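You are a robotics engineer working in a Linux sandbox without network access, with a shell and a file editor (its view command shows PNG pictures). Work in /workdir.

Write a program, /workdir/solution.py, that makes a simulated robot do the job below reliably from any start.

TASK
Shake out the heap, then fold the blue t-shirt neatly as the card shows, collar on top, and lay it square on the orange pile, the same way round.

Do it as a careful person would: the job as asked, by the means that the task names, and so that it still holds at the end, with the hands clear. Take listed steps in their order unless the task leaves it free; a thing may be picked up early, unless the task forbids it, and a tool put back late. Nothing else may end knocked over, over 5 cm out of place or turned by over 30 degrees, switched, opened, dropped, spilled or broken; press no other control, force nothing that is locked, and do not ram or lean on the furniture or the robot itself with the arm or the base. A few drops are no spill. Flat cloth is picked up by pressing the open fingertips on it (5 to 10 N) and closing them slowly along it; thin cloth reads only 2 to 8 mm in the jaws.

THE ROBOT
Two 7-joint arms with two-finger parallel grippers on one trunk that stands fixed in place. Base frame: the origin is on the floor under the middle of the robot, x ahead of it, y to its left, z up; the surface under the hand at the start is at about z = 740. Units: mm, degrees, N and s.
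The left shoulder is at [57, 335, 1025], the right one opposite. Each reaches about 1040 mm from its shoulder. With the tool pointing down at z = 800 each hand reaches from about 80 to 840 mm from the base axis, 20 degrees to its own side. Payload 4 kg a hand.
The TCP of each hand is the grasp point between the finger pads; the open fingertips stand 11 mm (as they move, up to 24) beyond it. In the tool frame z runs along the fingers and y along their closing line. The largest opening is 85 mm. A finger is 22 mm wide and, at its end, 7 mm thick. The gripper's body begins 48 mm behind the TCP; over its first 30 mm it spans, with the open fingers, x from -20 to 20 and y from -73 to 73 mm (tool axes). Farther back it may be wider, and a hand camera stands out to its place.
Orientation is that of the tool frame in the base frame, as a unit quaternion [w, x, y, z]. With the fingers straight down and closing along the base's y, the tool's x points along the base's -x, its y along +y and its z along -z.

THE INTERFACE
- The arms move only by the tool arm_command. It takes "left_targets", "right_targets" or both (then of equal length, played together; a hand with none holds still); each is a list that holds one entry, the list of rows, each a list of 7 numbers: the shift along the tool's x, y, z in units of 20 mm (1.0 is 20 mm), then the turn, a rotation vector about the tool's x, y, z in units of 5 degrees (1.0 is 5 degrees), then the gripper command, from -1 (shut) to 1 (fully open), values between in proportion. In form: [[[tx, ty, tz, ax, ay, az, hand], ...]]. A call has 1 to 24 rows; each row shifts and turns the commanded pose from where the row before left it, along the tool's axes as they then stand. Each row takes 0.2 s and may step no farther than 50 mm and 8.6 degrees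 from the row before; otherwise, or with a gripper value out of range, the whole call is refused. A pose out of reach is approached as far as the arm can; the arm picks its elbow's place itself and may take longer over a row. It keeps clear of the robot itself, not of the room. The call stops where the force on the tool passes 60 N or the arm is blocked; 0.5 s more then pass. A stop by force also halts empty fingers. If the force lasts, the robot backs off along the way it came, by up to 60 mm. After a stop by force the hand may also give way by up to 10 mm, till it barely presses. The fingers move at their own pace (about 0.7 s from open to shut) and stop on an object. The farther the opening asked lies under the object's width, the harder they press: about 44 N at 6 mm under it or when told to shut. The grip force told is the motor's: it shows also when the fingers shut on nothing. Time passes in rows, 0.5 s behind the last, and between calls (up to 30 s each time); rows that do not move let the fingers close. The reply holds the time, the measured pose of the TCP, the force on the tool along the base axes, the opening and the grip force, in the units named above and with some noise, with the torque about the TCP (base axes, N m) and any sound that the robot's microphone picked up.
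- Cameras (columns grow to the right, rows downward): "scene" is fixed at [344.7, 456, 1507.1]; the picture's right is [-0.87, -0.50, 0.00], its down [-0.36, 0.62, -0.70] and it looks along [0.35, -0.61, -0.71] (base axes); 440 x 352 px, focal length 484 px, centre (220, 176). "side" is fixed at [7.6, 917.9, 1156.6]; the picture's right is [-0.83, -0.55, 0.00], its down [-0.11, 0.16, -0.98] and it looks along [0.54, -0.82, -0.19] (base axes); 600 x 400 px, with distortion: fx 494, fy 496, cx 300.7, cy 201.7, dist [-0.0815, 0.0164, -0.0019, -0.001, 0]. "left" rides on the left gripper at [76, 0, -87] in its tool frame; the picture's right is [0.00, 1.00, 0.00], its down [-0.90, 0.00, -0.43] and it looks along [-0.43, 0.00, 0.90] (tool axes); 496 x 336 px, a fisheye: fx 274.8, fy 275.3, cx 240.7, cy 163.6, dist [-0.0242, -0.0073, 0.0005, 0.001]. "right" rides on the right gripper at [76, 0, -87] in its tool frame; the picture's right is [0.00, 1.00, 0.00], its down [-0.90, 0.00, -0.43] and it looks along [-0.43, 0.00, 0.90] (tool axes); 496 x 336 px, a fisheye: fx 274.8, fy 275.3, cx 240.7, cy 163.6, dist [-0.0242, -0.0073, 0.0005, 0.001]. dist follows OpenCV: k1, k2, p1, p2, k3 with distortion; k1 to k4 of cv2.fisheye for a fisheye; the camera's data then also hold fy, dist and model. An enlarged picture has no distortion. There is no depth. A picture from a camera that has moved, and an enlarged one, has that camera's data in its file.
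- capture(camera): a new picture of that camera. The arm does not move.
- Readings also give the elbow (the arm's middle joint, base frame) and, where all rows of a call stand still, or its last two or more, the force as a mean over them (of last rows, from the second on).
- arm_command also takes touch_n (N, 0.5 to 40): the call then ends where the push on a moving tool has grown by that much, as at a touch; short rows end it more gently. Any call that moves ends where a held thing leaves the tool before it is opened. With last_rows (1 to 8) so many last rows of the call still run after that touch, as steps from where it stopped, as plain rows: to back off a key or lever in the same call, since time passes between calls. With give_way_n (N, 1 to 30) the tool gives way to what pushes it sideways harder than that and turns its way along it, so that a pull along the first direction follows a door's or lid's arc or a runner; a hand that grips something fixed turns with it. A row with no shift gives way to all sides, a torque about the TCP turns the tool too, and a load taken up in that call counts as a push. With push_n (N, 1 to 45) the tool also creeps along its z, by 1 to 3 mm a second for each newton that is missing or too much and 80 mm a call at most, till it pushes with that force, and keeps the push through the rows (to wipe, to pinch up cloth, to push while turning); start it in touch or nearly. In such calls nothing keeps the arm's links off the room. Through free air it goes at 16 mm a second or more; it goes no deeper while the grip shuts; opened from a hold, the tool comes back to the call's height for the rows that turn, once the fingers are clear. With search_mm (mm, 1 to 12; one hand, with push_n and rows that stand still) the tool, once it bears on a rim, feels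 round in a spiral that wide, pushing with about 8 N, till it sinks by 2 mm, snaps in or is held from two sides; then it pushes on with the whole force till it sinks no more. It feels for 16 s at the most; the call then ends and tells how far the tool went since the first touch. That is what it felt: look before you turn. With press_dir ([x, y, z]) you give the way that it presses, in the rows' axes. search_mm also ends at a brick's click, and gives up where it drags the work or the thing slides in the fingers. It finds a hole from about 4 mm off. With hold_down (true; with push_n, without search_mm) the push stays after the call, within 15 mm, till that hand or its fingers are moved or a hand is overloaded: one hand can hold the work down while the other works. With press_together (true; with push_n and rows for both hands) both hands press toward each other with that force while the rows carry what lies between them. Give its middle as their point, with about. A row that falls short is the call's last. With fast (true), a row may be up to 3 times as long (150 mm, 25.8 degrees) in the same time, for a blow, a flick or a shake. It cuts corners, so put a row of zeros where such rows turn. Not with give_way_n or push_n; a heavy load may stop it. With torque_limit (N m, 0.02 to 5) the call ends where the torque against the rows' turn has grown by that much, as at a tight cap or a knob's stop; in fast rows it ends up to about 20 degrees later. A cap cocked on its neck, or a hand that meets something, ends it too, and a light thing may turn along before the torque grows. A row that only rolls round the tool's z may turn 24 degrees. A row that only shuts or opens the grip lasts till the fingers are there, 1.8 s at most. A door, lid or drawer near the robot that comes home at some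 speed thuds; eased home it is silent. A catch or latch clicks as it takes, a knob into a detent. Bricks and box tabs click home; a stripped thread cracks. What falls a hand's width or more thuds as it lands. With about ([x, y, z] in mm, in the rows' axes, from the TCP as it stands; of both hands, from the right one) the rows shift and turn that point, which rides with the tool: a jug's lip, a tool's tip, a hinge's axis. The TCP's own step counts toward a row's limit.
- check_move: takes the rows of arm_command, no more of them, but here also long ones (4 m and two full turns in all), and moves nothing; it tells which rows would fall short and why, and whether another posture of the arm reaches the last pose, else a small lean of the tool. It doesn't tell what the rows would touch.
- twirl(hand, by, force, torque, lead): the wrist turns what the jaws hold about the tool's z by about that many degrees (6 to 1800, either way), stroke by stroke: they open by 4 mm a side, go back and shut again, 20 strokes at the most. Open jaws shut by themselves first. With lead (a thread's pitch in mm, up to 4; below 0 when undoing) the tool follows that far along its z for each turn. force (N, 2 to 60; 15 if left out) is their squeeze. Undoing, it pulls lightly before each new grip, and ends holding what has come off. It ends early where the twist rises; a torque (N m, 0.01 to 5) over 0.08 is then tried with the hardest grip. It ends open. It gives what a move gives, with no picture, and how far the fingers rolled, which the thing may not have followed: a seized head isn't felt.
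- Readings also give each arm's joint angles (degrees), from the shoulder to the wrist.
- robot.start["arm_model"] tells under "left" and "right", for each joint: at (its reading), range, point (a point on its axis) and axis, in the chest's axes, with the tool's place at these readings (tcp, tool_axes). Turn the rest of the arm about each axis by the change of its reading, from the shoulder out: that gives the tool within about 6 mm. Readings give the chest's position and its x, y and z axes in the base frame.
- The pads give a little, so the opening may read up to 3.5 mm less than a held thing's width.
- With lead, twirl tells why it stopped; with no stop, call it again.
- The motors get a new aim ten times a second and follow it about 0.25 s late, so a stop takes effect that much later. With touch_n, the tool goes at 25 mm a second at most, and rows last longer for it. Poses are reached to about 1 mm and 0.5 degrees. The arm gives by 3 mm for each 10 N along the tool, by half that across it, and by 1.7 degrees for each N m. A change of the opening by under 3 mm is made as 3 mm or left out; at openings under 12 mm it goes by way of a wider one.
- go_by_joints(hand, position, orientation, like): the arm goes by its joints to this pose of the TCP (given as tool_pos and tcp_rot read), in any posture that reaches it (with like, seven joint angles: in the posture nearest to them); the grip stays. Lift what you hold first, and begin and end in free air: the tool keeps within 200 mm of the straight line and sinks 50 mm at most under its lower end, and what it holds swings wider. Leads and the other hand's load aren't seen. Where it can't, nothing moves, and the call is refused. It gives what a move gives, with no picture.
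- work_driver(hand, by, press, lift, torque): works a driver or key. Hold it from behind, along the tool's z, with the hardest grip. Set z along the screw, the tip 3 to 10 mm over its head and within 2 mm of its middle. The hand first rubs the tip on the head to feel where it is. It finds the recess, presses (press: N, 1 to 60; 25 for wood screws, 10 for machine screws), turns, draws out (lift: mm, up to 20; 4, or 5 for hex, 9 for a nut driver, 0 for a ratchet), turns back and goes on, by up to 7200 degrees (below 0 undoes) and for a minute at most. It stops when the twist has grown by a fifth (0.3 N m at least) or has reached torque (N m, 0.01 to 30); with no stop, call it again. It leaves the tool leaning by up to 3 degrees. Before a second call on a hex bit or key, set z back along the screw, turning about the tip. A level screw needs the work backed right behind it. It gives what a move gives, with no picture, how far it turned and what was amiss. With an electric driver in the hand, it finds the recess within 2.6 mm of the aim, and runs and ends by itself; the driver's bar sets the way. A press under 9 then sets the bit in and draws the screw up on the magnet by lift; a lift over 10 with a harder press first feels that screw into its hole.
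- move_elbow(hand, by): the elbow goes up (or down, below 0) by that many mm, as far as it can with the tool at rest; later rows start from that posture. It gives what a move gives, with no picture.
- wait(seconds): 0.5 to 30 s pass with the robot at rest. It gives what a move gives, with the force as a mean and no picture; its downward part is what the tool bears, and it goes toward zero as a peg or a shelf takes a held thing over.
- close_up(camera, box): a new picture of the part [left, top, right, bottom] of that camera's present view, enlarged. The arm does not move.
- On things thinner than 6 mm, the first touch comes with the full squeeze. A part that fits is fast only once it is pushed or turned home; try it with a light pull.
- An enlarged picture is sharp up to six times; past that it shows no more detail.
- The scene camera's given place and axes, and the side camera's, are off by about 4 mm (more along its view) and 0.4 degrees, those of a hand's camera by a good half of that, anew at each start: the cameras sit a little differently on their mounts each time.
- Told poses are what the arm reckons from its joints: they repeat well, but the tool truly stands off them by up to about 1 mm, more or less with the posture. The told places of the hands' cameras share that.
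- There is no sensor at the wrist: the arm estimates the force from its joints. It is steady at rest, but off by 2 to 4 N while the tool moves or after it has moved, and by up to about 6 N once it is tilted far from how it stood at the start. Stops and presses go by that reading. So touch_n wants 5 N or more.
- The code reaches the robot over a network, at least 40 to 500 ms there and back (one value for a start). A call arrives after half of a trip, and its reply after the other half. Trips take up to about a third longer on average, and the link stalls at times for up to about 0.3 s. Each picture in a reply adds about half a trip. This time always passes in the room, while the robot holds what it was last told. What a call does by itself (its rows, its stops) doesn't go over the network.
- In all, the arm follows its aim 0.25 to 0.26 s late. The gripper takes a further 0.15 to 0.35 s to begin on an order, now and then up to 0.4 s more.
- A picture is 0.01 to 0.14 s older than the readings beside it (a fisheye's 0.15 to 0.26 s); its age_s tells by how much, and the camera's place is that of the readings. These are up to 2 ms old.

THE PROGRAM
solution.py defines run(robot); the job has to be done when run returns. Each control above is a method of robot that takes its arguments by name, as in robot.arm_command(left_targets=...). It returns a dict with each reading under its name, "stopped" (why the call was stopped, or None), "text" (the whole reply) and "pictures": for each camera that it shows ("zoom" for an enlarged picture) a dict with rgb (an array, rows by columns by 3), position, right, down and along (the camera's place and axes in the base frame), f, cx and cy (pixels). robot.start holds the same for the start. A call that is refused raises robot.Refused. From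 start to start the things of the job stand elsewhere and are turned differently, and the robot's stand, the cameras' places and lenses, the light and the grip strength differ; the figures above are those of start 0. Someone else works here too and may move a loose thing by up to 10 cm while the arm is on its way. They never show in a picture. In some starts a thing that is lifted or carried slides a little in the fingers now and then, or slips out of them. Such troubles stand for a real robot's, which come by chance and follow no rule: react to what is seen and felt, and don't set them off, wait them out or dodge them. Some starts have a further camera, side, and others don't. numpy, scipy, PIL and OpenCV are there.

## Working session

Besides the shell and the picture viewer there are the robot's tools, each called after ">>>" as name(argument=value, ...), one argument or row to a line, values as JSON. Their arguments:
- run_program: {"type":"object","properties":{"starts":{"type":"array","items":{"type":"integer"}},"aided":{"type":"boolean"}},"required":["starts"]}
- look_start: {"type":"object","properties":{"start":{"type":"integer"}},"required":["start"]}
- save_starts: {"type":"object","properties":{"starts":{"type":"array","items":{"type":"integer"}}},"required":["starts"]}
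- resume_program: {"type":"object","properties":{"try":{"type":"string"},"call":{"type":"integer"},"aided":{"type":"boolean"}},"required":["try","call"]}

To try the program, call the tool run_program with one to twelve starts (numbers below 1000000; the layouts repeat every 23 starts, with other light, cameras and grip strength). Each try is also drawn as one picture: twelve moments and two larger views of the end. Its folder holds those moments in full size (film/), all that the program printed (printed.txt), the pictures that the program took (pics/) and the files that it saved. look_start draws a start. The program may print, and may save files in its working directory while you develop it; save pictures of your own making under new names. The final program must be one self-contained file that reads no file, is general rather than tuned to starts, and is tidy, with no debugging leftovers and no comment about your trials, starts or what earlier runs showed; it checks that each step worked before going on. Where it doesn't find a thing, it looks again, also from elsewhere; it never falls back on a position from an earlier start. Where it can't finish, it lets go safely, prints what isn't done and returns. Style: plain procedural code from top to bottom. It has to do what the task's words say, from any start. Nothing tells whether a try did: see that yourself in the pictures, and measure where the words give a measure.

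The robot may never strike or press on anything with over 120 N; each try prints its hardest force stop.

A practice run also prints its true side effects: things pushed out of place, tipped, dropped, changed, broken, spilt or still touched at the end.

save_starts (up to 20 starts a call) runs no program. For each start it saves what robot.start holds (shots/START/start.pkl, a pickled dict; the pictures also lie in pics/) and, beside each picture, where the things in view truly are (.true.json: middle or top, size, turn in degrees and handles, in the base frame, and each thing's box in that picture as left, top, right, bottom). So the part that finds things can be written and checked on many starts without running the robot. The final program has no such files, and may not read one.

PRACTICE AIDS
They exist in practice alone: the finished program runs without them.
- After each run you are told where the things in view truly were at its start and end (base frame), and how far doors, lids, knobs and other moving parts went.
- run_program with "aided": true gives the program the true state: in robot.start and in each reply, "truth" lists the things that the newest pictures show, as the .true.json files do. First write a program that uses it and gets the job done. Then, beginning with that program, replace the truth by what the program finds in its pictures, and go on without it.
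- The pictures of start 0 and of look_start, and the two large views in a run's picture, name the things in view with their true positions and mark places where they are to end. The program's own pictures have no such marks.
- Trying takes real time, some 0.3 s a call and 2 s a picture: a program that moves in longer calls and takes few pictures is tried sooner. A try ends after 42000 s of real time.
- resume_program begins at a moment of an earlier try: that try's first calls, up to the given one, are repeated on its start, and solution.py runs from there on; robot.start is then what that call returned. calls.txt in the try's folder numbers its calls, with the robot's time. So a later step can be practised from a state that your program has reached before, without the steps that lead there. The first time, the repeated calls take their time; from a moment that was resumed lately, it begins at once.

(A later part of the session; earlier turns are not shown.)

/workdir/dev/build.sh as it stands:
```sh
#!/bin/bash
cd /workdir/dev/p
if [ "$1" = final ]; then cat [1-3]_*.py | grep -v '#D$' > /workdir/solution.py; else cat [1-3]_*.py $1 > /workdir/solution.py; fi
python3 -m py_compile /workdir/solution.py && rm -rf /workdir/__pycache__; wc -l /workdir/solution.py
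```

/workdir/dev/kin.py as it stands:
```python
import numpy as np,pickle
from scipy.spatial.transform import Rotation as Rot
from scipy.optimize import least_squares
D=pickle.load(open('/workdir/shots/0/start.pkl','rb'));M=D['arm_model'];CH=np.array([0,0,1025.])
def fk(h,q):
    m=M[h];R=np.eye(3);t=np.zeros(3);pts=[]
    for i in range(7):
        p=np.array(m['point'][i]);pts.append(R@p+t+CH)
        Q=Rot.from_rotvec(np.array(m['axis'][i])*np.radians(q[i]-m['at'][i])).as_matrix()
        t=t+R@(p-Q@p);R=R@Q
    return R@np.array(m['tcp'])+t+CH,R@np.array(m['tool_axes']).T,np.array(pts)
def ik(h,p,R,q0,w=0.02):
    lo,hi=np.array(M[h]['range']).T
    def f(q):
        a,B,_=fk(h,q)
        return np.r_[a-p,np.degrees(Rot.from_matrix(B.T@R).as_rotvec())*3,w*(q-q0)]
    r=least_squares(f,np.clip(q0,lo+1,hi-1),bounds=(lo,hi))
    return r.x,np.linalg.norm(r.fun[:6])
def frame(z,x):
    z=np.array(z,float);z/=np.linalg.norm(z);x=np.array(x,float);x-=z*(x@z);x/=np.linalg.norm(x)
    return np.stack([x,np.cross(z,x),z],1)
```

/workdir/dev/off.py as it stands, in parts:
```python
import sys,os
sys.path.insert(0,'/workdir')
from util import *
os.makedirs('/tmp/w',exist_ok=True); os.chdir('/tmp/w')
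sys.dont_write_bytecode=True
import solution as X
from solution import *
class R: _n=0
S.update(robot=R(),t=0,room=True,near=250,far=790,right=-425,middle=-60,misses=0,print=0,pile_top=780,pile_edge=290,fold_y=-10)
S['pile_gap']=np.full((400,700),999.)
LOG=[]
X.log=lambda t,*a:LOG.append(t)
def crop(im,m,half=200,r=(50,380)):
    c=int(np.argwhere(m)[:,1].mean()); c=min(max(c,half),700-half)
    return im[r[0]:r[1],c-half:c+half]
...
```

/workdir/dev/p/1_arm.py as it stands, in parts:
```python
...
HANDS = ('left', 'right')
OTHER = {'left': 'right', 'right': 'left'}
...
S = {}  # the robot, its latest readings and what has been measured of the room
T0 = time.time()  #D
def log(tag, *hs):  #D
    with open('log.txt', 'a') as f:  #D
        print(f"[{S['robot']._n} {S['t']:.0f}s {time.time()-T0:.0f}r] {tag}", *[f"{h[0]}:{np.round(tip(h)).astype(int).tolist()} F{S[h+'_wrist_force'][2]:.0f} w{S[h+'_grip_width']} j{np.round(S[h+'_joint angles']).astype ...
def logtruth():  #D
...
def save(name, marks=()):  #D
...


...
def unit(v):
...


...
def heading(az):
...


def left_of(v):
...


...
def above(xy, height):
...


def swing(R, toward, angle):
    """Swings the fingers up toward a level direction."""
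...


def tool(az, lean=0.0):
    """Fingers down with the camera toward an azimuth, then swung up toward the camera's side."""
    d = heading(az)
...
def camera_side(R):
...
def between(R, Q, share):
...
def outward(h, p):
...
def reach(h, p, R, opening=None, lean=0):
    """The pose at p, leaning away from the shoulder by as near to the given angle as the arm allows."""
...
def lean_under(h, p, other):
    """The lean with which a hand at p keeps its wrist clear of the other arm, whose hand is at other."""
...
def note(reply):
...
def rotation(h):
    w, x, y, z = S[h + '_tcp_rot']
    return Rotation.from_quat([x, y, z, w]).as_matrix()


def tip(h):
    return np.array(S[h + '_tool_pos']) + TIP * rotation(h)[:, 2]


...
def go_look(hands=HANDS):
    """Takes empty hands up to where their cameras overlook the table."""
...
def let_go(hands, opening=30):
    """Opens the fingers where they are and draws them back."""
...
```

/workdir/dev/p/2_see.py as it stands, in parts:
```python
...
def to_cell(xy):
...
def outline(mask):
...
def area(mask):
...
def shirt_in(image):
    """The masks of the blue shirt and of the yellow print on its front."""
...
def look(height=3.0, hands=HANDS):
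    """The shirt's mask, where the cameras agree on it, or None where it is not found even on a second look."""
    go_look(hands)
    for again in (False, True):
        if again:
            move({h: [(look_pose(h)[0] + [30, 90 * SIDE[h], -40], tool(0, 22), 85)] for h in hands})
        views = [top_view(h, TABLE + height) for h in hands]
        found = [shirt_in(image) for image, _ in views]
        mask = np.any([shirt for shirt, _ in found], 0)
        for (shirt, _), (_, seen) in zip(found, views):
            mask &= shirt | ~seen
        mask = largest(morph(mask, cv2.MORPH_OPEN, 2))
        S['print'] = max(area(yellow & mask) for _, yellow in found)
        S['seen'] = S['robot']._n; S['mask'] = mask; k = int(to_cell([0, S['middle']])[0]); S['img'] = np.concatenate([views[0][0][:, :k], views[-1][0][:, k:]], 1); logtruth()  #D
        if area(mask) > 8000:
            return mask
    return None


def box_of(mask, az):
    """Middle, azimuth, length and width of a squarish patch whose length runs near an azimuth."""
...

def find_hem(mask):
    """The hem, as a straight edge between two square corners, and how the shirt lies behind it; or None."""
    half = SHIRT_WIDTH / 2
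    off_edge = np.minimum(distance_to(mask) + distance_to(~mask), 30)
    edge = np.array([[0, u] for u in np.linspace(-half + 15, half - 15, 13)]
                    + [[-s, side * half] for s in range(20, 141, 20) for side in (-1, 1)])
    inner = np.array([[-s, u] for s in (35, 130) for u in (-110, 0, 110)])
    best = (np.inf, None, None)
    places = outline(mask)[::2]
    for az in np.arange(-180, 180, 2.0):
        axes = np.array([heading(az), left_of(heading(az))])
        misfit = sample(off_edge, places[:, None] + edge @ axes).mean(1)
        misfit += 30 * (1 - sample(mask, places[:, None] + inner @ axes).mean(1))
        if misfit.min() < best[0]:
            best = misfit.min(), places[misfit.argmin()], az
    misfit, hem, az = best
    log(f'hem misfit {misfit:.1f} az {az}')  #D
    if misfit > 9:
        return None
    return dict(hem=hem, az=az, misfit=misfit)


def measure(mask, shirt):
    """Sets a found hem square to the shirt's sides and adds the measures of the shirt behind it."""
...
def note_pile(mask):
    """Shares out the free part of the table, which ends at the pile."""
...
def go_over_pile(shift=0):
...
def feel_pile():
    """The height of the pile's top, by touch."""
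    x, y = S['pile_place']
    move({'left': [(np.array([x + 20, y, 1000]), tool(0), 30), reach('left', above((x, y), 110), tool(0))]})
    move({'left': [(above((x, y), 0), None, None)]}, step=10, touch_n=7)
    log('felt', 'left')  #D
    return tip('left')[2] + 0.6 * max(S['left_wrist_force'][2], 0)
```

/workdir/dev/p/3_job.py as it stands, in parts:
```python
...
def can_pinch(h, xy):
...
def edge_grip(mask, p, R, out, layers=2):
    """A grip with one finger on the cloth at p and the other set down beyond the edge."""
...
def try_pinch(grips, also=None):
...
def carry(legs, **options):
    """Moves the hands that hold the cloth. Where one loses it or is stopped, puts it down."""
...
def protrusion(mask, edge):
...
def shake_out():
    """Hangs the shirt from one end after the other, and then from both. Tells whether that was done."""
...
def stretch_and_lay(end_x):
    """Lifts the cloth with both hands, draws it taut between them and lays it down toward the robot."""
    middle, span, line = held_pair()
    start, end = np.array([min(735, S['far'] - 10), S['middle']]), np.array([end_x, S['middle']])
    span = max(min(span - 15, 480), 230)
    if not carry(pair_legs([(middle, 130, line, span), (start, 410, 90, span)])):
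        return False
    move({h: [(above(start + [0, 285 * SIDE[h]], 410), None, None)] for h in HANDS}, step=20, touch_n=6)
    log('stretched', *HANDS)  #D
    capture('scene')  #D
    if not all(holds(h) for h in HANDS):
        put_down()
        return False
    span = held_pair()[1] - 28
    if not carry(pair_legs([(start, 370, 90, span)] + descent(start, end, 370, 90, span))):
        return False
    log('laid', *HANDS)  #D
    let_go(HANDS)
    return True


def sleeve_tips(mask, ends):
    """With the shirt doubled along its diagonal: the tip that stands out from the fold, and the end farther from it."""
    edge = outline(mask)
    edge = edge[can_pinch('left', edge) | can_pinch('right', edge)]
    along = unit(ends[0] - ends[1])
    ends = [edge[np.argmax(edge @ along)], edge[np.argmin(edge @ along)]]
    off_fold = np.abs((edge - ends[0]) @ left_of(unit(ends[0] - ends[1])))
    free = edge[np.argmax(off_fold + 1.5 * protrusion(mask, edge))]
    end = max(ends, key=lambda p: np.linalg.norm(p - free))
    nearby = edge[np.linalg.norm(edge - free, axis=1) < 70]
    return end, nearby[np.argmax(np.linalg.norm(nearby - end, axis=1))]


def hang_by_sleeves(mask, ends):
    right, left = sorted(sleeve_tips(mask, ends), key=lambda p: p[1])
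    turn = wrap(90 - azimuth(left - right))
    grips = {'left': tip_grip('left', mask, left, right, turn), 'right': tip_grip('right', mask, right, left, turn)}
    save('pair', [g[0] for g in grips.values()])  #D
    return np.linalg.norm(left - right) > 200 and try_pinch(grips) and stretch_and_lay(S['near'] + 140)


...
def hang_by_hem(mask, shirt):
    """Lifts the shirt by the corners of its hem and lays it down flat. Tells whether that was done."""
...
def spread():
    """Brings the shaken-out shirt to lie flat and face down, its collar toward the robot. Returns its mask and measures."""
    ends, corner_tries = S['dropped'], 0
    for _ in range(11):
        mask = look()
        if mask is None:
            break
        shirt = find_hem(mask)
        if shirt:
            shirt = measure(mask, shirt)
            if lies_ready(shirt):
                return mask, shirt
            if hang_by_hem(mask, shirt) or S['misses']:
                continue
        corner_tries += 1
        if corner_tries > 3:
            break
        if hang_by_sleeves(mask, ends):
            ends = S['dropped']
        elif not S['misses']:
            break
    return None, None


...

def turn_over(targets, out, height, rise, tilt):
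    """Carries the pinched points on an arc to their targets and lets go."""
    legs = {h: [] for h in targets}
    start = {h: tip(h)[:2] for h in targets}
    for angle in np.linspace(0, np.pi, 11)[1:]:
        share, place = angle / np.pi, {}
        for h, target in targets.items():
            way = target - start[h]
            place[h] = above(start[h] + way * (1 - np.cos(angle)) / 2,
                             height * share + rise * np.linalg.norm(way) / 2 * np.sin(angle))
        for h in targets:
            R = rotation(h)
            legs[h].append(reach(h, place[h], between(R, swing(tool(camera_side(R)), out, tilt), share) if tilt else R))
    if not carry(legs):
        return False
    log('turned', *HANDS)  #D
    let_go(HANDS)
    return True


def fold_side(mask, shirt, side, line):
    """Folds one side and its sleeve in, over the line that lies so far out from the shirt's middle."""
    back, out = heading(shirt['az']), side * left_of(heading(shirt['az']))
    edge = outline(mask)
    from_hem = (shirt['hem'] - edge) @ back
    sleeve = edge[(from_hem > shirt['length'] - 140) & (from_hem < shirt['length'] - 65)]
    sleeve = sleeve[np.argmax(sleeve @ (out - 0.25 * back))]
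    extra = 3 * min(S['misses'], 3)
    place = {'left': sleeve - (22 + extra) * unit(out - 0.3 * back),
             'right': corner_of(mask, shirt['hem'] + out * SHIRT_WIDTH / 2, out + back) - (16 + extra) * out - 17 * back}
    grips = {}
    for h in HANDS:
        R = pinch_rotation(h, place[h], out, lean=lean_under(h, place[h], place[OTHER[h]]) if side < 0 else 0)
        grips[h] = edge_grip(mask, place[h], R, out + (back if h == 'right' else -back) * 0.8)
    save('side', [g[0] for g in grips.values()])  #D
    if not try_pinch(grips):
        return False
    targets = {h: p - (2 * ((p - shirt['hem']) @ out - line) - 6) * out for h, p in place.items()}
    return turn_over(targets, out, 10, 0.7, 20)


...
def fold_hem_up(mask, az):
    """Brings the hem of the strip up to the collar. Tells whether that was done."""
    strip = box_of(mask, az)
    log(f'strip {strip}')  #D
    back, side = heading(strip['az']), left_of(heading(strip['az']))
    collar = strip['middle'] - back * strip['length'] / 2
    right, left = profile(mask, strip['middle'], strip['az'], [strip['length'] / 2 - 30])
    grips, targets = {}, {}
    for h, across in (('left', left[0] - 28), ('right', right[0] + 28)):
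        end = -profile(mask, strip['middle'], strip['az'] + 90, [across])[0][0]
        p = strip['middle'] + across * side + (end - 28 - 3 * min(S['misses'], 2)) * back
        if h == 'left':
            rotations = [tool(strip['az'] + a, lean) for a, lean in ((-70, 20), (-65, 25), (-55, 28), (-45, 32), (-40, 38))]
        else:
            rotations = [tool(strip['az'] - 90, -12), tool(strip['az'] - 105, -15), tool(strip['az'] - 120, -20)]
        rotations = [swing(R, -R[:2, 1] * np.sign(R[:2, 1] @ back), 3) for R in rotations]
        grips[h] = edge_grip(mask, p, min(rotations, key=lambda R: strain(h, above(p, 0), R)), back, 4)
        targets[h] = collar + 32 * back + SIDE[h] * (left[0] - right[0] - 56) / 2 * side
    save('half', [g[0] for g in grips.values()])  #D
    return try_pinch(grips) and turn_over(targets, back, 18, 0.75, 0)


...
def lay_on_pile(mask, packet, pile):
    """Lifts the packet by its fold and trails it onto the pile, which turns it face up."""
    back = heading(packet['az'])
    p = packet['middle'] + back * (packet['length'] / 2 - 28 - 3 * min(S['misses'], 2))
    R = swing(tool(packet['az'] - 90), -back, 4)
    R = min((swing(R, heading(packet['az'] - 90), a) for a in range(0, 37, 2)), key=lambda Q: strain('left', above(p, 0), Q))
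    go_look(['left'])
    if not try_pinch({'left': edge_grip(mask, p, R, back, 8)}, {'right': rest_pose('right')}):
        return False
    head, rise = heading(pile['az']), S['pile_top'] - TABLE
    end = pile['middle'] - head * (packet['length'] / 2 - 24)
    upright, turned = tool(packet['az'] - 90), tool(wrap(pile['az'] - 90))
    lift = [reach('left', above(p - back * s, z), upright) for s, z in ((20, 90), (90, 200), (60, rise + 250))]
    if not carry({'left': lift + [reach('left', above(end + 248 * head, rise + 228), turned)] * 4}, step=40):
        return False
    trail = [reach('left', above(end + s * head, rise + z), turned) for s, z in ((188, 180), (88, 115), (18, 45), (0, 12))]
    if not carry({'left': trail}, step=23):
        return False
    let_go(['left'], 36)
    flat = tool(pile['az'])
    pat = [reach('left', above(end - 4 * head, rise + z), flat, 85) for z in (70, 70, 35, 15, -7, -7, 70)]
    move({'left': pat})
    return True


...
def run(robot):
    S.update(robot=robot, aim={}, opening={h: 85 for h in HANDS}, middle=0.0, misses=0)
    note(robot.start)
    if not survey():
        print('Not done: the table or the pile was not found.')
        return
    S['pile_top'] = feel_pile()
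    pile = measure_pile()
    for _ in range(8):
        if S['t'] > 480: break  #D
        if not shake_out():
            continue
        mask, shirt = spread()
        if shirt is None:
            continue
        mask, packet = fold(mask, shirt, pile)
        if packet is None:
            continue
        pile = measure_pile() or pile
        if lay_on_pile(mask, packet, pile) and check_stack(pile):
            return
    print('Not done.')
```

View /tmp/a.png

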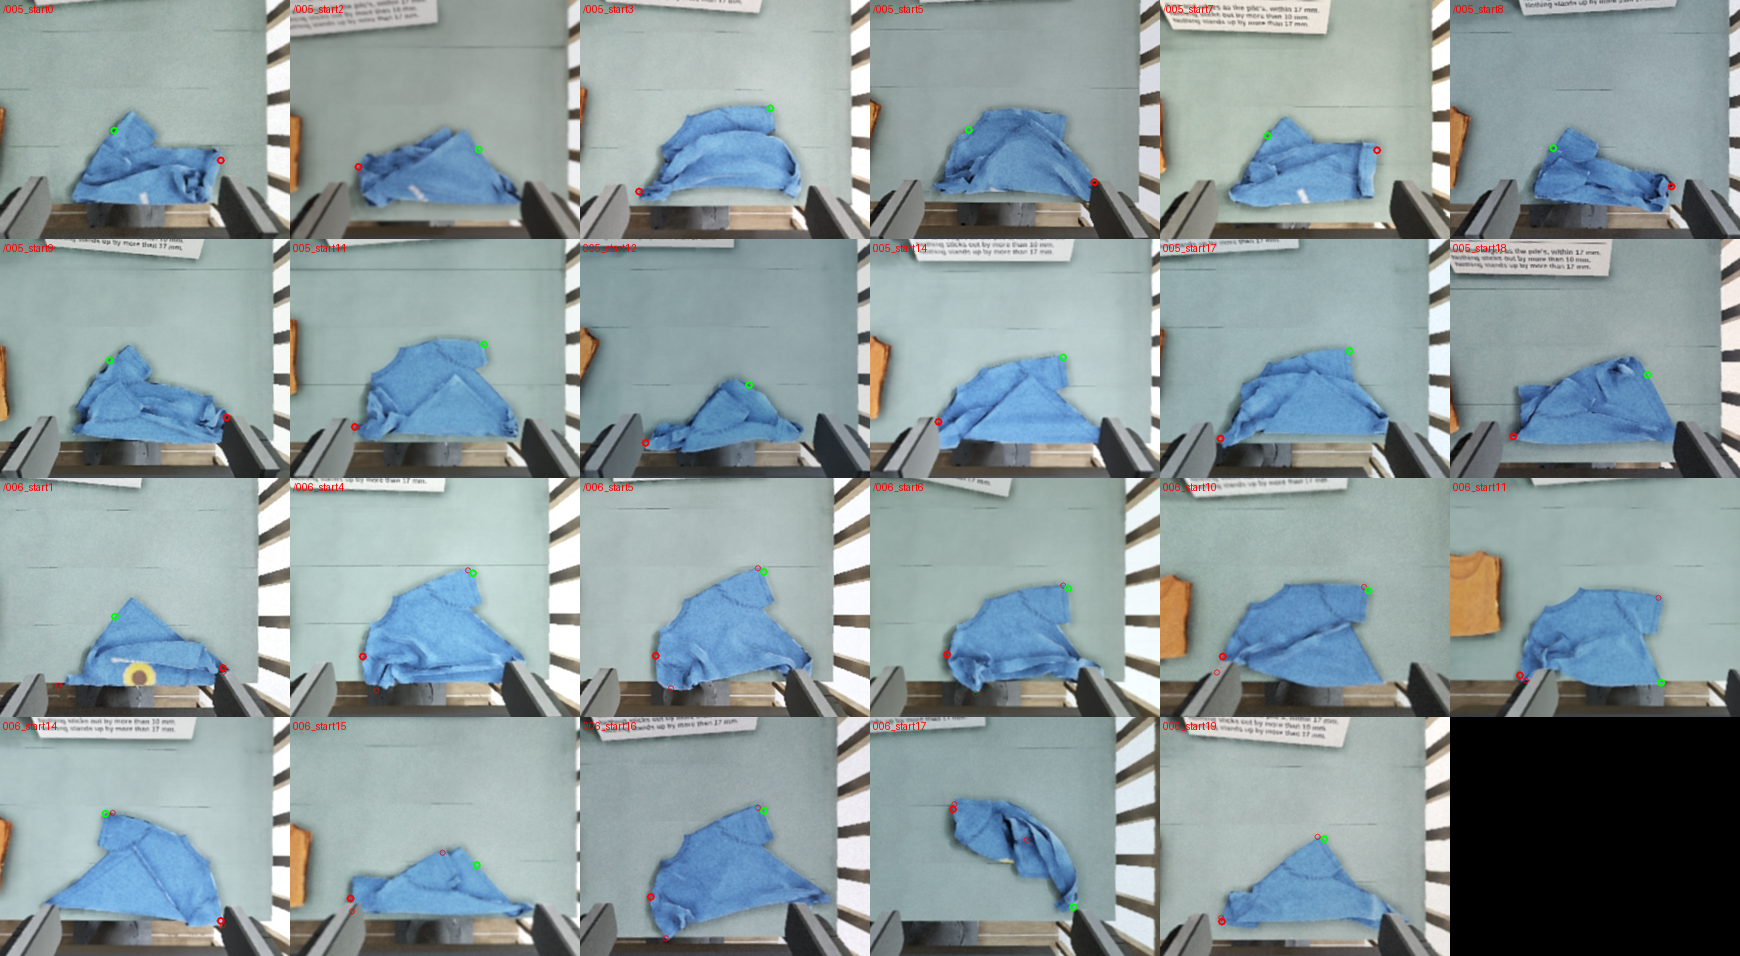

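```bash
cd /workdir/dev; python3 - <<'E'
s=open('p/3_job.py').read()
a=s.index("def sleeve_tips"); b=s.index("def hang_by_sleeves")
s=s[:a]+'''def sleeve_tips(mask, ends):
    """With the shirt doubled along its diagonal: the tip that stands out from the fold, and the end farther from it."""
    edge = outline(mask)
    edge = edge[can_pinch('left', edge) | can_pinch('right', edge)]
    along, pointed = unit(ends[0] - ends[1]), protrusion(mask, edge)
    ends = [edge[np.argmin(np.linalg.norm(edge - end - side * 25 * along, axis=1) - pointed)] for end, side in zip(ends, (1, -1))]
    apart = np.min([np.linalg.norm(edge - end, axis=1) for end in ends], 0) > 110
    score = np.abs((edge - ends[0]) @ left_of(along)) + 1.5 * pointed - 1000 * ~apart
    end = max(ends, key=lambda p: np.linalg.norm(p - edge[score.argmax()]))
    return end, edge[np.argmax(score + 0.1 * np.linalg.norm(edge - end, axis=1))]


'''+s[b:]
s=s.replace('''    ends, corner_tries = S['dropped'], 0
''','''    ends, corner_tries, S['hem_toward'] = S['dropped'], 0, 0
''')
s=s.replace('''        shirt = find_hem(mask)
''','''        shirt = find_hem(mask, S['hem_toward'])
''')
s=s.replace('''    log('laid', *HANDS)  #D
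    let_go(HANDS)
    return True


def lies_ready''','''    log('laid', *HANDS)  #D
    let_go(HANDS)
    S['hem_toward'] = az
    return True


def lies_ready''')
s=s.replace('''            ends = S['dropped']
''','''            ends, S['hem_toward'] = S['dropped'], 0
''')
open('p/3_job.py','w').write(s)
s=open('p/2_see.py').read()
s=s.replace("def find_hem(mask):","def find_hem(mask, toward):").replace("np.arange(-180, 180, 2.0)","toward + np.arange(-40, 41, 2.0)")
s=s.replace('"""The hem, as a straight edge between two square corners, and how the shirt lies behind it; or None."""','"""The hem, as a straight edge between two square corners that faces near an azimuth; or None."""')
open('p/2_see.py','w').write(s)
E
./build.sh; cat > mock.py <<'E'
from off import *
import kin
from scipy.spatial.transform import Rotation as Rot
class Mock:
    _n=0
    class Refused(Exception): pass
    def __init__(s,ik=True):
        s.t=0; s.ik=ik; s.q={h:np.array([10,10,-19,51,10,107,-25.]) for h in HANDS}; s.w={h:85 for h in HANDS}
        s.P={h:kin.fk(h,s.q[h])[:2] for h in HANDS}; s.worst=[]
    def rep(s):
        r=dict(stopped=None,text='',t=s.t,pictures={'scene':None,'left':None,'right':None})
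        for h in HANDS:
            p,R=s.P[h]; x,y,z,w=Rot.from_matrix(R).as_quat()
            r.update({h+'_tool_pos':p.tolist(),h+'_tcp_rot':[w,x,y,z],h+'_grip_width':max(s.w[h],3),h+'_wrist_force':[0,0,0],h+'_joint angles':s.q[h].tolist()})
        return r
    def capture(s,camera): return s.rep()
    def go_by_joints(s,hand,position,orientation,like):
        w,x,y,z=orientation; s.P[hand]=np.array(position),Rot.from_quat([x,y,z,w]).as_matrix(); s.q[hand]=kin.ik(hand,*s.P[hand],np.array(like,float))[0]; s.t+=5; return s.rep()
    def arm_command(s,left_targets=None,right_targets=None,fast=False,**o):
        s._n+=1; T={h:t[0] for h,t in (('left',left_targets),('right',right_targets)) if t}
        n={len(t) for t in T.values()}; assert len(n)==1; n=n.pop(); assert 1<=n<=24
        bad=[];mind=999;minj6=999;j7=0
        for i in range(n):
            for h,t in T.items():
                r=np.array(t[i]); k=3 if fast else 1
                assert np.linalg.norm(r[:3])*20<=50*k and np.linalg.norm(r[3:6])*5<=8.6*k and -1<=r[6]<=1,r
                p,R=s.P[h]; s.P[h]=p+R@r[:3]*20,R@Rot.from_rotvec(np.radians(r[3:6]*5)).as_matrix(); s.w[h]=(r[6]+1)*42.5
                if s.ik:
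                    s.q[h],e=kin.ik(h,*s.P[h],s.q[h]); minj6=min(minj6,s.q[h][5]); j7=max(j7,abs(s.q[h][6]))
                    if e>3: bad.append((h[0],i,int(e)))
            if s.ik:
                pts={}
                for h in HANDS:
                    p,R,J=kin.fk(h,s.q[h]); pts[h]=np.concatenate([np.linspace(J[3],J[5],6),np.linspace(J[5],p-80*R[:,2],6)])
                mind=min(mind,np.linalg.norm(pts['left'][:,None]-pts['right'][None],axis=2).min())
        s.t+=0.2*n+0.7
        if s.ik: print(f'  call {s._n} rows {n} t{s.t:.0f}',*[f'{h[0]}{np.round(s.P[h][0]).astype(int).tolist()} j{np.round(s.q[h]).astype(int).tolist()}'.replace(', ',',') for h in T],f'gap {mind:.0f} j6min {minj6:.0f} j7max {j7:.0f}','BAD %s'%bad[:4] if bad else '')
        return s.rep()
def shirt_mask(hem,az,stage='flat'):
    P={'flat':[(0,158),(-261,160),(-254,203),(-338,247),(-410,150),(-438,60),(-430,0)],'d':[(0,158),(-230,160),(-315,250),(-317,0)],
       'strip':[(0,93),(-420,93),(-438,60),(-430,0)],'packet':[(-218,93),(-420,93),(-438,60),(-430,0)]}[stage]
    P=np.array(P+[(a,-b) for a,b in P[::-1]],float); xy=np.array(hem)+P@np.array([heading(az),left_of(heading(az))])
    m=np.zeros((400,700),np.uint8); cv2.fillPoly(m,[np.rint(to_cell(xy)*8).astype(np.int32)],1,shift=3); return m>0
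def setup(near=255,far=790,right=-425,pile=(435,391),ik=True):
    r=Mock(ik); S.update(robot=r,aim={},opening={h:85 for h in HANDS},misses=0,near=near,far=far,right=right,print=0); note(r.rep())
    m=np.zeros((400,700),np.uint8); a,b=to_cell([[pile[0]+110,pile[1]+90],[pile[0]-110,pile[1]-90]]).astype(int); m[a[1]:b[1],a[0]:b[0]]=1; note_pile(m>0)
    X.log=lambda t,*a:print(t[:200]); X.save=lambda *a:None; go_look(); return r
E
python3 - <<'E'
from mock import *
r=setup()
for name,hem,az,stage,up in (('d',(700,-60),2,'d',0),('flat up',(740,-10),0,'flat',2000),('aside up',(510,-260),-90,'flat',2000),('flat down',(740,-10),0,'flat',0)):
    print('==',name); m=shirt_mask(hem,az,stage); S['print']=up
    sh=measure(m,find_hem(m,az)); print(lies_ready(sh)); print(hang_by_hem(m,sh)); go_look()
E
```

```text
994 /workdir/solution.py
  call 1 rows 3 t1 l[445,160,1290] j[15,13,-20,48,12,108,-29] r[445,-220,1290] j[6,9,-18,53,8,106,-20] gap 380 j6min 106 j7max 29 
== d
hem misfit 2.7 az 2.0
measure hem=[700.0, -60.0] az=2.0 misfit=3.0 length=318.0 hem_waves=2.0 side_waves=14.0 shoulders=[317.0, 316.0] sleeves=[249.0, 250.0] face_up=False
False
  call 2 rows 20 t6 l[678,80,763] j[17,66,-15,50,15,66,-31] r[688,-202,763] j[6,62,-12,58,12,61,-16] gap 282 j6min 60 j7max 33 
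pinch
  call 3 rows 19 t10 l[248,144,1204] j[19,-6,-21,82,-2,103,-41] r[248,-144,1204] j[13,-6,-26,82,-3,103,-40] gap 284 j6min 63 j7max 41 
hung
  call 4 rows 16 t14 l[713,144,774] j[12,67,-11,44,10,70,-20] r[713,-144,774] j[11,67,-15,44,15,70,-22] gap 288 j6min 68 j7max 38 
laid
  call 5 rows 6 t16 l[713,144,816] j[12,64,-11,42,10,74,-20] r[713,-144,816] j[11,65,-15,42,14,75,-22] gap 288 j6min 70 j7max 22 
True
  call 6 rows 14 t20 l[445,160,1290] j[18,12,-15,49,11,108,-29] r[445,-220,1290] j[4,9,-20,53,8,106,-20] gap 288 j6min 69 j7max 29 
== flat up
hem misfit 2.6 az 0.0
measure hem=[741.0, -10.0] az=0.0 misfit=3.0 length=439.0 hem_waves=0.0 side_waves=2.0 shoulders=[423.0, 423.0] sleeves=[244.0, 247.0] face_up=True
False
  call 7 rows 21 t25 l[723,131,763] j[14,70,-11,39,11,72,-21] r[723,-151,763] j[11,69,-14,41,14,71,-21] gap 282 j6min 70 j7max 28 
pinch
  call 8 rows 24 t30 l[633,212,1204] j[2,34,-29,35,20,100,66] r[354,181,1203] j[51,24,-16,53,6,81,-149] gap 189 j6min 71 j7max 149 
  call 9 rows 1 t31 l[648,231,1203] j[0,35,-30,34,20,99,73] r[361,221,1202] j[54,27,-14,49,8,79,-155] gap 169 j6min 79 j7max 155 
hung
  call 10 rows 16 t35 l[648,-229,772] j[38,74,-23,35,27,53,37] r[365,-235,774] j[14,31,-4,132,7,15,-117] gap 185 j6min 15 j7max 154 
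laid
  call 11 rows 6 t37 l[637,-219,812] j[37,68,-24,40,27,54,36] r[364,-236,816] j[13,24,-6,130,6,24,-115] gap 222 j6min 15 j7max 117 
True
  call 12 rows 19 t41 l[445,160,1290] j[26,12,-3,49,7,108,-26] r[445,-220,1290] j[-1,9,-28,53,10,107,-22] gap 155 j6min 30 j7max 114 
== aside up
hem misfit 2.6 az -90.0
measure hem=[510.0, -261.0] az=-90.0 misfit=3.0 length=439.0 hem_waves=0.0 side_waves=2.0 shoulders=[423.0, 423.0] sleeves=[244.0, 247.0] face_up=True
False
  call 13 rows 24 t47 l[369,-232,763] j[48,52,-10,91,-33,17,-112] r[651,-243,763] j[-7,60,-31,71,32,58,61] gap 247 j6min 15 j7max 118 
pinch
  call 14 rows 24 t52 l[287,152,1205] j[49,-3,11,80,1,103,-46] r[324,-124,1205] j[14,2,-27,75,3,99,-32] gap 269 j6min 19 j7max 132 
  call 15 rows 2 t54 l[248,144,1204] j[52,-6,7,83,1,103,-45] r[248,-144,1204] j[13,-6,-27,82,-3,103,-40] gap 283 j6min 101 j7max 46 
hung
  call 16 rows 16 t57 l[713,144,774] j[20,66,14,45,-14,70,-10] r[713,-144,774] j[11,67,-15,44,15,70,-22] gap 288 j6min 68 j7max 40 
laid
  call 17 rows 6 t59 l[713,144,816] j[20,64,15,43,-14,75,-10] r[713,-144,816] j[11,65,-15,42,14,75,-22] gap 288 j6min 70 j7max 22 
True
  call 18 rows 14 t63 l[445,160,1290] j[40,11,17,49,2,108,-22] r[445,-220,1290] j[4,9,-20,53,9,106,-20] gap 288 j6min 69 j7max 27 
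== flat down
hem misfit 2.6 az 0.0
measure hem=[741.0, -10.0] az=0.0 misfit=3.0 length=439.0 hem_waves=0.0 side_waves=2.0 shoulders=[423.0, 423.0] sleeves=[244.0, 247.0] face_up=False
True
  call 19 rows 21 t68 l[723,131,763] j[21,70,14,39,-13,72,-11] r[723,-151,763] j[11,69,-15,41,14,71,-21] gap 282 j6min 70 j7max 24 
pinch
  call 20 rows 24 t73 l[349,196,1205] j[53,-4,26,81,2,97,-109] r[616,149,1200] j[31,39,-32,38,28,71,31] gap 225 j6min 71 j7max 109 
  call 21 rows 2 t74 l[363,231,1204] j[50,-5,29,82,3,95,-111] r[642,218,1197] j[33,44,-33,35,30,61,37] gap 221 j6min 61 j7max 111 
hung
  call 22 rows 16 t78 l[361,-226,772] j[65,48,6,94,-17,14,-136] r[654,-235,774] j[-5,59,-29,69,29,59,53] gap 223 j6min 14 j7max 136 
laid
  call 23 rows 6 t80 l[353,-211,810] j[66,43,7,97,-17,17,-137] r[654,-235,816] j[-5,56,-30,68,28,63,54] gap 310 j6min 14 j7max 137 
True
  call 24 rows 19 t85 l[445,160,1290] j[24,12,-7,49,8,108,-27] r[445,-220,1290] j[4,9,-21,53,9,106,-20] gap 179 j6min 21 j7max 138 
```

```bash
cd /workdir/dev; python3 - <<'E'
from mock import *
for near,pile_c,right,paz in ((255,(482,194),-625,-4),(205,(381,392),-425,17)):
    r=setup(near,near+520,right,pile_c); print('=======',S['fold_y'])
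    hem=(min(S['far']-42,max(near+45,285)+438),S['fold_y'])
    m=shirt_mask(hem,0); sh=measure(m,find_hem(m,0))
    for side in (1,-1):
        print('== side',side); print(fold_side(m,sh,side,89)); go_look()
    print('== half'); print(fold_hem_up(shirt_mask(hem,0,'strip'),0)); go_look()
    m=shirt_mask(hem,0,'packet'); pk=box_of(m,0); print(pk)
    go_over_pile()
    print(lay_on_pile(m,pk,dict(middle=np.array(pile_c,float),az=paz,length=220,width=180)))
E
```

```text
  call 1 rows 5 t2 l[445,60,1290] j[32,23,-20,34,19,115,-41] r[445,-320,1290] j[-7,6,-10,57,2,105,-3] gap 380 j6min 105 j7max 41 
======= -194.0
hem misfit 2.6 az 0.0
measure hem=[733.0, -194.0] az=0.0 misfit=3.0 length=439.0 hem_waves=0.0 side_waves=4.0 shoulders=[423.0, 423.0] sleeves=[244.0, 247.0] face_up=False
== side 1
  call 2 rows 22 t7 l[400,31,763] j[31,44,-15,105,18,34,-58] r[714,-52,763] j[21,72,-10,34,11,72,-27] gap 219 j6min 33 j7max 58 
pinch
  call 3 rows 10 t10 l[398,-239,773] j[61,71,-10,36,19,82,-70] r[715,-160,773] j[-3,67,-23,53,1,61,-7] gap 93 j6min 42 j7max 70 
turned
  call 4 rows 6 t11 l[394,-247,815] j[62,70,-10,31,19,88,-69] r[715,-175,812] j[-4,63,-24,52,1,65,-7] gap 134 j6min 61 j7max 70 
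True
  call 5 rows 15 t15 l[445,60,1290] j[34,22,-15,34,16,114,-39] r[445,-320,1290] j[-13,6,-18,56,3,105,-3] gap 118 j6min 63 j7max 68 
== side -1
  call 6 rows 24 t21 l[389,-414,763] j[72,72,-8,44,44,46,-70] r[715,-336,763] j[-5,64,-12,54,12,64,-6] gap 205 j6min 46 j7max 70 
pinch
  call 7 rows 10 t23 l[400,-143,773] j[26,53,-35,94,31,26,-42] r[715,-228,773] j[17,69,-1,42,21,77,-24] gap 178 j6min 26 j7max 66 
turned
  call 8 rows 6 t25 l[400,-128,812] j[23,49,-38,95,29,30,-40] r[715,-213,812] j[18,68,-2,38,21,82,-23] gap 202 j6min 26 j7max 42 
True
  call 9 rows 14 t29 l[445,60,1290] j[28,24,-31,34,25,116,-43] r[445,-320,1290] j[-4,5,-7,57,1,105,-2] gap 197 j6min 34 j7max 55 
== half
strip {'middle': array([ 515., -195.]), 'az': np.float64(0.0), 'length': np.float64(436.0), 'width': np.float64(186.0)}
  call 10 rows 22 t34 l[702,-120,764] j[16,76,-44,43,31,51,25] r[706,-266,764] j[1,65,4,52,-17,68,-83] gap 196 j6min 51 j7max 86 
pinch
  call 11 rows 19 t38 l[327,-123,781] j[40,44,-24,107,35,18,-23] r[330,-265,781] j[-6,31,-7,136,-27,19,-65] gap 183 j6min 17 j7max 84 
turned
  call 12 rows 6 t40 l[324,-110,821] j[35,39,-29,108,32,23,-21] r[332,-274,822] j[-5,23,-4,134,-22,29,-69] gap 183 j6min 18 j7max 69 
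True
  call 13 rows 18 t44 l[445,60,1290] j[33,22,-18,34,18,115,-40] r[445,-320,1290] j[-8,6,-12,56,2,105,-3] gap 205 j6min 28 j7max 72 
{'middle': array([ 405., -195.]), 'az': np.float64(-9.480700058704901e-15), 'length': np.float64(220.0), 'width': np.float64(186.0)}
  call 14 rows 5 t46 l[510,195,1129] j[8,17,-15,73,7,84,-22] gap 407 j6min 84 j7max 38 
  call 15 rows 7 t48 l[445,60,1290] j[33,22,-17,34,18,114,-40] gap 380 j6min 84 j7max 40 
  call 16 rows 22 t53 l[489,-195,765] j[41,72,-30,38,26,76,31] r[434,-520,1173] j[-29,5,4,80,-9,83,34] gap 361 j6min 76 j7max 36 
pinch
  call 17 rows 24 t59 l[644,183,1032] j[2,47,-34,44,24,94,68] gap 325 j6min 76 j7max 68 
  call 18 rows 17 t63 l[396,200,816] j[-2,33,-31,120,29,35,44] gap 696 j6min 35 j7max 67 
  call 19 rows 6 t65 l[396,200,858] j[-6,28,-36,117,24,42,49] gap 687 j6min 35 j7max 49 
  call 20 rows 19 t69 l[392,200,874] j[12,21,-12,117,7,42,-24] gap 657 j6min 27 j7max 43 
True
  call 1 rows 3 t1 l[445,160,1290] j[15,13,-20,48,12,108,-29] r[445,-220,1290] j[6,9,-18,53,8,106,-20] gap 380 j6min 106 j7max 29 
======= 0
hem misfit 2.6 az 0.0
measure hem=[682.0, 0.0] az=0.0 misfit=3.0 length=439.0 hem_waves=0.0 side_waves=4.0 shoulders=[423.0, 423.0] sleeves=[244.0, 247.0] face_up=False
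== side 1
  call 2 rows 23 t7 l[350,225,763] j[15,34,-6,132,14,15,-33] r[658,142,764] j[39,72,-12,37,26,62,-52] gap 223 j6min 14 j7max 52 
pinch
  call 3 rows 10 t9 l[350,-49,773] j[57,53,-4,80,15,65,-68] r[665,34,773] j[12,68,-31,52,12,55,-29] gap 159 j6min 23 j7max 68 
turned
  call 4 rows 6 t11 l[350,-63,812] j[57,51,-5,76,14,71,-67] r[665,20,812] j[10,64,-32,53,12,58,-29] gap 167 j6min 55 j7max 68 
True
  call 5 rows 14 t15 l[445,160,1290] j[25,12,-4,49,8,108,-26] r[445,-220,1290] j[-1,9,-28,53,10,107,-22] gap 122 j6min 61 j7max 67 
== side -1
  call 6 rows 23 t20 l[338,-223,763] j[79,52,5,93,56,27,-105] r[665,-142,763] j[9,62,-20,61,20,61,-29] gap 242 j6min 27 j7max 105 
pinch
  call 7 rows 10 t23 l[352,50,773] j[4,44,-39,121,36,18,-47] r[663,-35,773] j[31,72,-11,35,28,81,-42] gap 236 j6min 17 j7max 99 
turned
  call 8 rows 6 t25 l[354,62,813] j[-3,41,-47,120,32,26,-43] r[660,-22,813] j[32,71,-11,31,27,87,-41] gap 230 j6min 18 j7max 47 
True
  call 9 rows 13 t28 l[445,160,1290] j[-1,17,-51,48,24,111,-37] r[445,-220,1290] j[4,9,-20,53,8,106,-20] gap 204 j6min 31 j7max 48 
== half
strip {'middle': array([465.,  -1.]), 'az': np.float64(0.0), 'length': np.float64(436.0), 'width': np.float64(186.0)}
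  call 10 rows 22 t33 l[652,73,764] j[-9,69,-53,73,42,48,28] r[655,-71,764] j[15,62,-5,59,-9,59,-104] gap 188 j6min 48 j7max 105 
pinch
  call 11 rows 20 t38 l[281,69,782] j[13,38,-38,129,42,20,-15] r[281,-71,782] j[30,32,-13,130,-15,15,-116] gap 167 j6min 15 j7max 116 
turned
  call 12 rows 6 t40 l[283,76,823] j[4,34,-49,127,35,28,-9] r[284,-78,823] j[29,25,-12,129,-15,24,-117] gap 167 j6min 15 j7max 117 
True
  call 13 rows 18 t44 l[445,160,1290] j[4,15,-41,48,20,110,-34] r[445,-220,1290] j[5,9,-19,53,8,106,-20] gap 182 j6min 30 j7max 118 
{'middle': array([355.,  -1.]), 'az': np.float64(2.222039076258961e-16), 'length': np.float64(220.0), 'width': np.float64(186.0)}
  call 14 rows 7 t46 l[467,393,1129] j[-33,9,-27,83,3,81,6] gap 414 j6min 81 j7max 28 
  call 15 rows 8 t48 l[445,160,1290] j[5,15,-38,48,19,109,-33] gap 380 j6min 81 j7max 33 
  call 16 rows 22 t53 l[439,-1,765] j[16,56,-43,90,41,54,18] r[434,-520,1173] j[-28,5,6,80,-9,83,34] gap 413 j6min 54 j7max 34 
pinch
  call 17 rows 24 t59 l[536,439,1032] j[-41,34,-51,75,26,83,65] gap 459 j6min 55 j7max 65 
  call 18 rows 1 t60 l[536,439,1032] j[-41,34,-51,75,26,83,65] gap 853 j6min 83 j7max 65 
  call 19 rows 17 t64 l[300,367,816] j[-41,27,-41,138,36,30,42] gap 792 j6min 30 j7max 65 
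  call 20 rows 6 t66 l[302,367,858] j[-50,21,-51,134,26,39,52] gap 789 j6min 30 j7max 52 
  call 21 rows 19 t70 l[295,366,874] j[-34,10,-28,136,8,35,-17] gap 725 j6min 23 j7max 47 
True
```

```bash
cd /workdir/dev; python3 - <<'E'
s=open('p/3_job.py').read()
a=s.index("def turn_over"); b=s.index("def fold_side(")
s=s[:a]+'''def turn_over(targets, out, height, rise, tilt=0):
    """Carries the pinched points on an arc to their targets and lets go."""
    legs = {}
    for h, target in targets.items():
        start, R = tip(h)[:2], rotation(h)
        upright, lean = tool(camera_side(R)), lean_under(h, target, targets[OTHER[h]])
        end = swing(upright, outward(h, target), lean) if lean > 10 else swing(upright, out, tilt)
        legs[h] = []
        for share in np.linspace(0.1, 1, 10):
            place = start + (target - start) * (1 - np.cos(np.pi * share)) / 2
            z = height * share + rise * np.linalg.norm(target - start) / 2 * np.sin(np.pi * share)
            legs[h].append(reach(h, above(place, z), between(R, end, share) if tilt else R))
    if not carry(legs):
        return False
    log('turned', *HANDS)  #D
    let_go(HANDS)
    return True


'''+s[b:]
s=s.replace("turn_over(targets, back, 18, 0.75, 0)","turn_over(targets, back, 18, 0.75)")
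s=s.replace("        if S['t'] > 480: break  #D\n","")
s+='''
_run = run  #D
def run(robot):  #D
    try: _run(robot)  #D
    except TimeUp: log('TIME UP')  #D
'''
open('p/3_job.py','w').write(s)
s=open('p/1_arm.py').read()
s=s.replace("T0 = time.time()  #D\n","T0 = time.time(); CAP = 3300  #D\nclass TimeUp(Exception): pass  #D\n")
open('p/1_arm.py','w').write(s)
s=open('p/2_see.py').read()
s=s.replace("""        if area(mask) > 8000:
""","""        if time.time() - T0 > CAP: save('last'); raise TimeUp  #D
        if area(mask) > 8000:
""")
open('p/2_see.py','w').write(s)
s=open('p/3_job.py').read()
s=s.replace("""    if not try_pinch({'left': edge_grip(mask, p, R, back, 8)}""","""    if not try_pinch({'left': edge_grip(mask, p, R, back, 8)}""")
s=s.replace("""        shirt = find_hem(mask, S['hem_toward'])
""","""        shirt = find_hem(mask, S['hem_toward'])
        if not shirt and corner_tries >= 3: save('giveup')  #D
""")
open('p/3_job.py','w').write(s)
E
./build.sh;  python3 - <<'E'
from mock import *
for near,pile_c,right,paz in ((255,(482,194),-625,-4),):
    r=setup(near,near+520,right,pile_c); print('=======',S['fold_y'])
    hem=(min(S['far']-42,max(near+45,285)+438),S['fold_y'])
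    m=shirt_mask(hem,0); sh=measure(m,find_hem(m,0))
    for side in (1,):
        print('== side',side); print(fold_side(m,sh,side,89)); go_look()
    for k in (5,):
        im=np.array(Image.open(glob.glob('/workdir/runs/017_start17/v*_heap.png')[0])); hp=shirt_in(im)[0]
        tail=shirt_in(np.array(Image.open(glob.glob('/workdir/runs/006_start17/v*_a.png')[0]).convert('RGB')))[0]
        seq=[hp,tail,tail]
        X.look=lambda hands=HANDS,*a:(go_look(hands),seq.pop(0))[1]
        print('== shake'); print(shake_out()); go_look()
        c=shirt_in(np.array(Image.open(glob.glob('/workdir/runs/006_start16/v*_c.png')[0]).convert('RGB')))[0]
        c=np.roll(c,(-60,50),(0,1))
        print('== sleeves'); print(hang_by_sleeves(c,S['dropped']))
E
```

```text
1000 /workdir/solution.py
  call 1 rows 5 t2 l[445,60,1290] j[32,23,-20,34,19,115,-41] r[445,-320,1290] j[-7,6,-10,57,2,105,-3] gap 380 j6min 105 j7max 41 
======= -194.0
hem misfit 2.6 az 0.0
measure hem=[733.0, -194.0] az=0.0 misfit=3.0 length=439.0 hem_waves=0.0 side_waves=4.0 shoulders=[423.0, 423.0] sleeves=[244.0, 247.0] face_up=False
== side 1
  call 2 rows 22 t7 l[400,31,763] j[31,44,-15,105,18,34,-58] r[714,-52,763] j[21,72,-10,34,11,72,-27] gap 219 j6min 33 j7max 58 
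pinch
  call 3 rows 10 t10 l[395,-226,772] j[55,50,-7,91,19,15,-75] r[715,-160,773] j[-3,67,-23,53,1,61,-7] gap 243 j6min 15 j7max 75 
turned
  call 4 rows 6 t11 l[386,-211,810] j[54,45,-8,94,19,17,-75] r[715,-175,812] j[-4,63,-24,52,1,65,-7] gap 304 j6min 15 j7max 75 
True
  call 5 rows 14 t15 l[445,60,1290] j[35,22,-14,34,16,114,-39] r[445,-320,1290] j[-13,6,-18,56,3,105,-3] gap 151 j6min 21 j7max 74 
== shake
  call 6 rows 24 t20 l[434,520,1173] j[-16,5,20,80,-10,83,35] r[688,-237,763] j[4,61,-9,61,9,59,-48] gap 422 j6min 59 j7max 48 
pinch
  call 7 rows 16 t24 r[585,10,1322] j[-11,11,-44,75,-10,39,20] gap 574 j6min 39 j7max 48 
  call 8 rows 12 t27 r[585,10,1322] j[-10,11,-44,75,-10,39,21] gap 567 j6min 39 j7max 21 
hang
  call 9 rows 18 t32 r[445,-565,786] j[-39,40,-11,104,12,37,66] gap 599 j6min 37 j7max 67 
  call 10 rows 6 t34 r[445,-565,828] j[-40,36,-12,103,11,43,67] gap 853 j6min 37 j7max 67 
  call 11 rows 17 t38 l[445,60,1290] j[36,22,-10,34,14,114,-38] r[445,-320,1290] j[-11,6,-15,56,3,105,-3] gap 380 j6min 47 j7max 68 
  call 12 rows 24 t43 l[434,520,1173] j[-13,5,23,81,-11,83,36] r[555,-245,763] j[-2,48,-19,94,21,41,35] gap 423 j6min 41 j7max 38 
pinch
  call 13 rows 16 t47 r[585,10,1322] j[-6,10,-38,75,-14,39,23] gap 573 j6min 39 j7max 40 
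  call 14 rows 12 t50 r[585,10,1322] j[-5,10,-37,75,-14,39,23] gap 566 j6min 39 j7max 23 
hang
  call 15 rows 18 t55 r[445,-565,786] j[-35,40,-5,105,5,36,72] gap 598 j6min 36 j7max 72 
  call 16 rows 12 t58 l[445,60,1290] j[37,22,-7,34,13,114,-38] gap 568 j6min 83 j7max 38 
  call 17 rows 23 t63 l[558,-237,764] j[33,76,-34,34,14,64,64] gap 377 j6min 58 j7max 64 
pinch
  call 18 rows 14 t66 l[722,-90,1169] j[26,44,-23,33,21,66,50] r[726,-420,1172] j[-11,39,-11,33,8,87,69] gap 337 j6min 40 j7max 72 
  call 19 rows 7 t68 l[722,34,1169] j[8,34,-29,53,14,57,59] r[726,-543,1172] j[-22,48,-12,14,6,97,81] gap 389 j6min 57 j7max 81 
stretched
  call 20 rows 16 t72 l[370,12,774] j[34,42,-18,106,21,35,18] r[370,-530,774] j[-39,35,-8,121,11,25,85] gap 521 j6min 25 j7max 85 
laid
  call 21 rows 6 t74 l[370,12,816] j[32,38,-20,104,19,41,19] r[370,-530,816] j[-40,30,-10,119,9,32,87] gap 532 j6min 25 j7max 87 
True
  call 22 rows 17 t78 l[445,60,1290] j[40,21,-1,35,10,114,-36] r[445,-320,1290] j[-6,5,-10,57,2,105,-3] gap 380 j6min 38 j7max 88 
== sleeves
  call 23 rows 20 t83 l[411,-73,763] j[39,51,-17,87,18,45,17] r[679,-336,763] j[-3,58,-5,65,5,56,-10] gap 300 j6min 45 j7max 32 
pinch
  call 24 rows 13 t86 l[722,-71,1169] j[23,44,-29,35,25,67,86] r[726,-439,1172] j[-9,39,3,32,-3,88,-42] gap 281 j6min 51 j7max 86 
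  call 25 rows 6 t88 l[722,33,1169] j[7,36,-34,51,20,60,93] r[726,-543,1172] j[-19,47,2,16,-6,96,-34] gap 424 j6min 60 j7max 93 
stretched
  call 26 rows 15 t92 l[395,12,774] j[28,45,-24,102,27,39,60] r[395,-530,774] j[-30,36,1,117,-1,27,-18] gap 505 j6min 27 j7max 94 
laid
  call 27 rows 6 t94 l[395,12,816] j[26,40,-27,101,24,45,62] r[395,-530,816] j[-30,31,1,115,-1,34,-18] gap 521 j6min 27 j7max 62 
True
```

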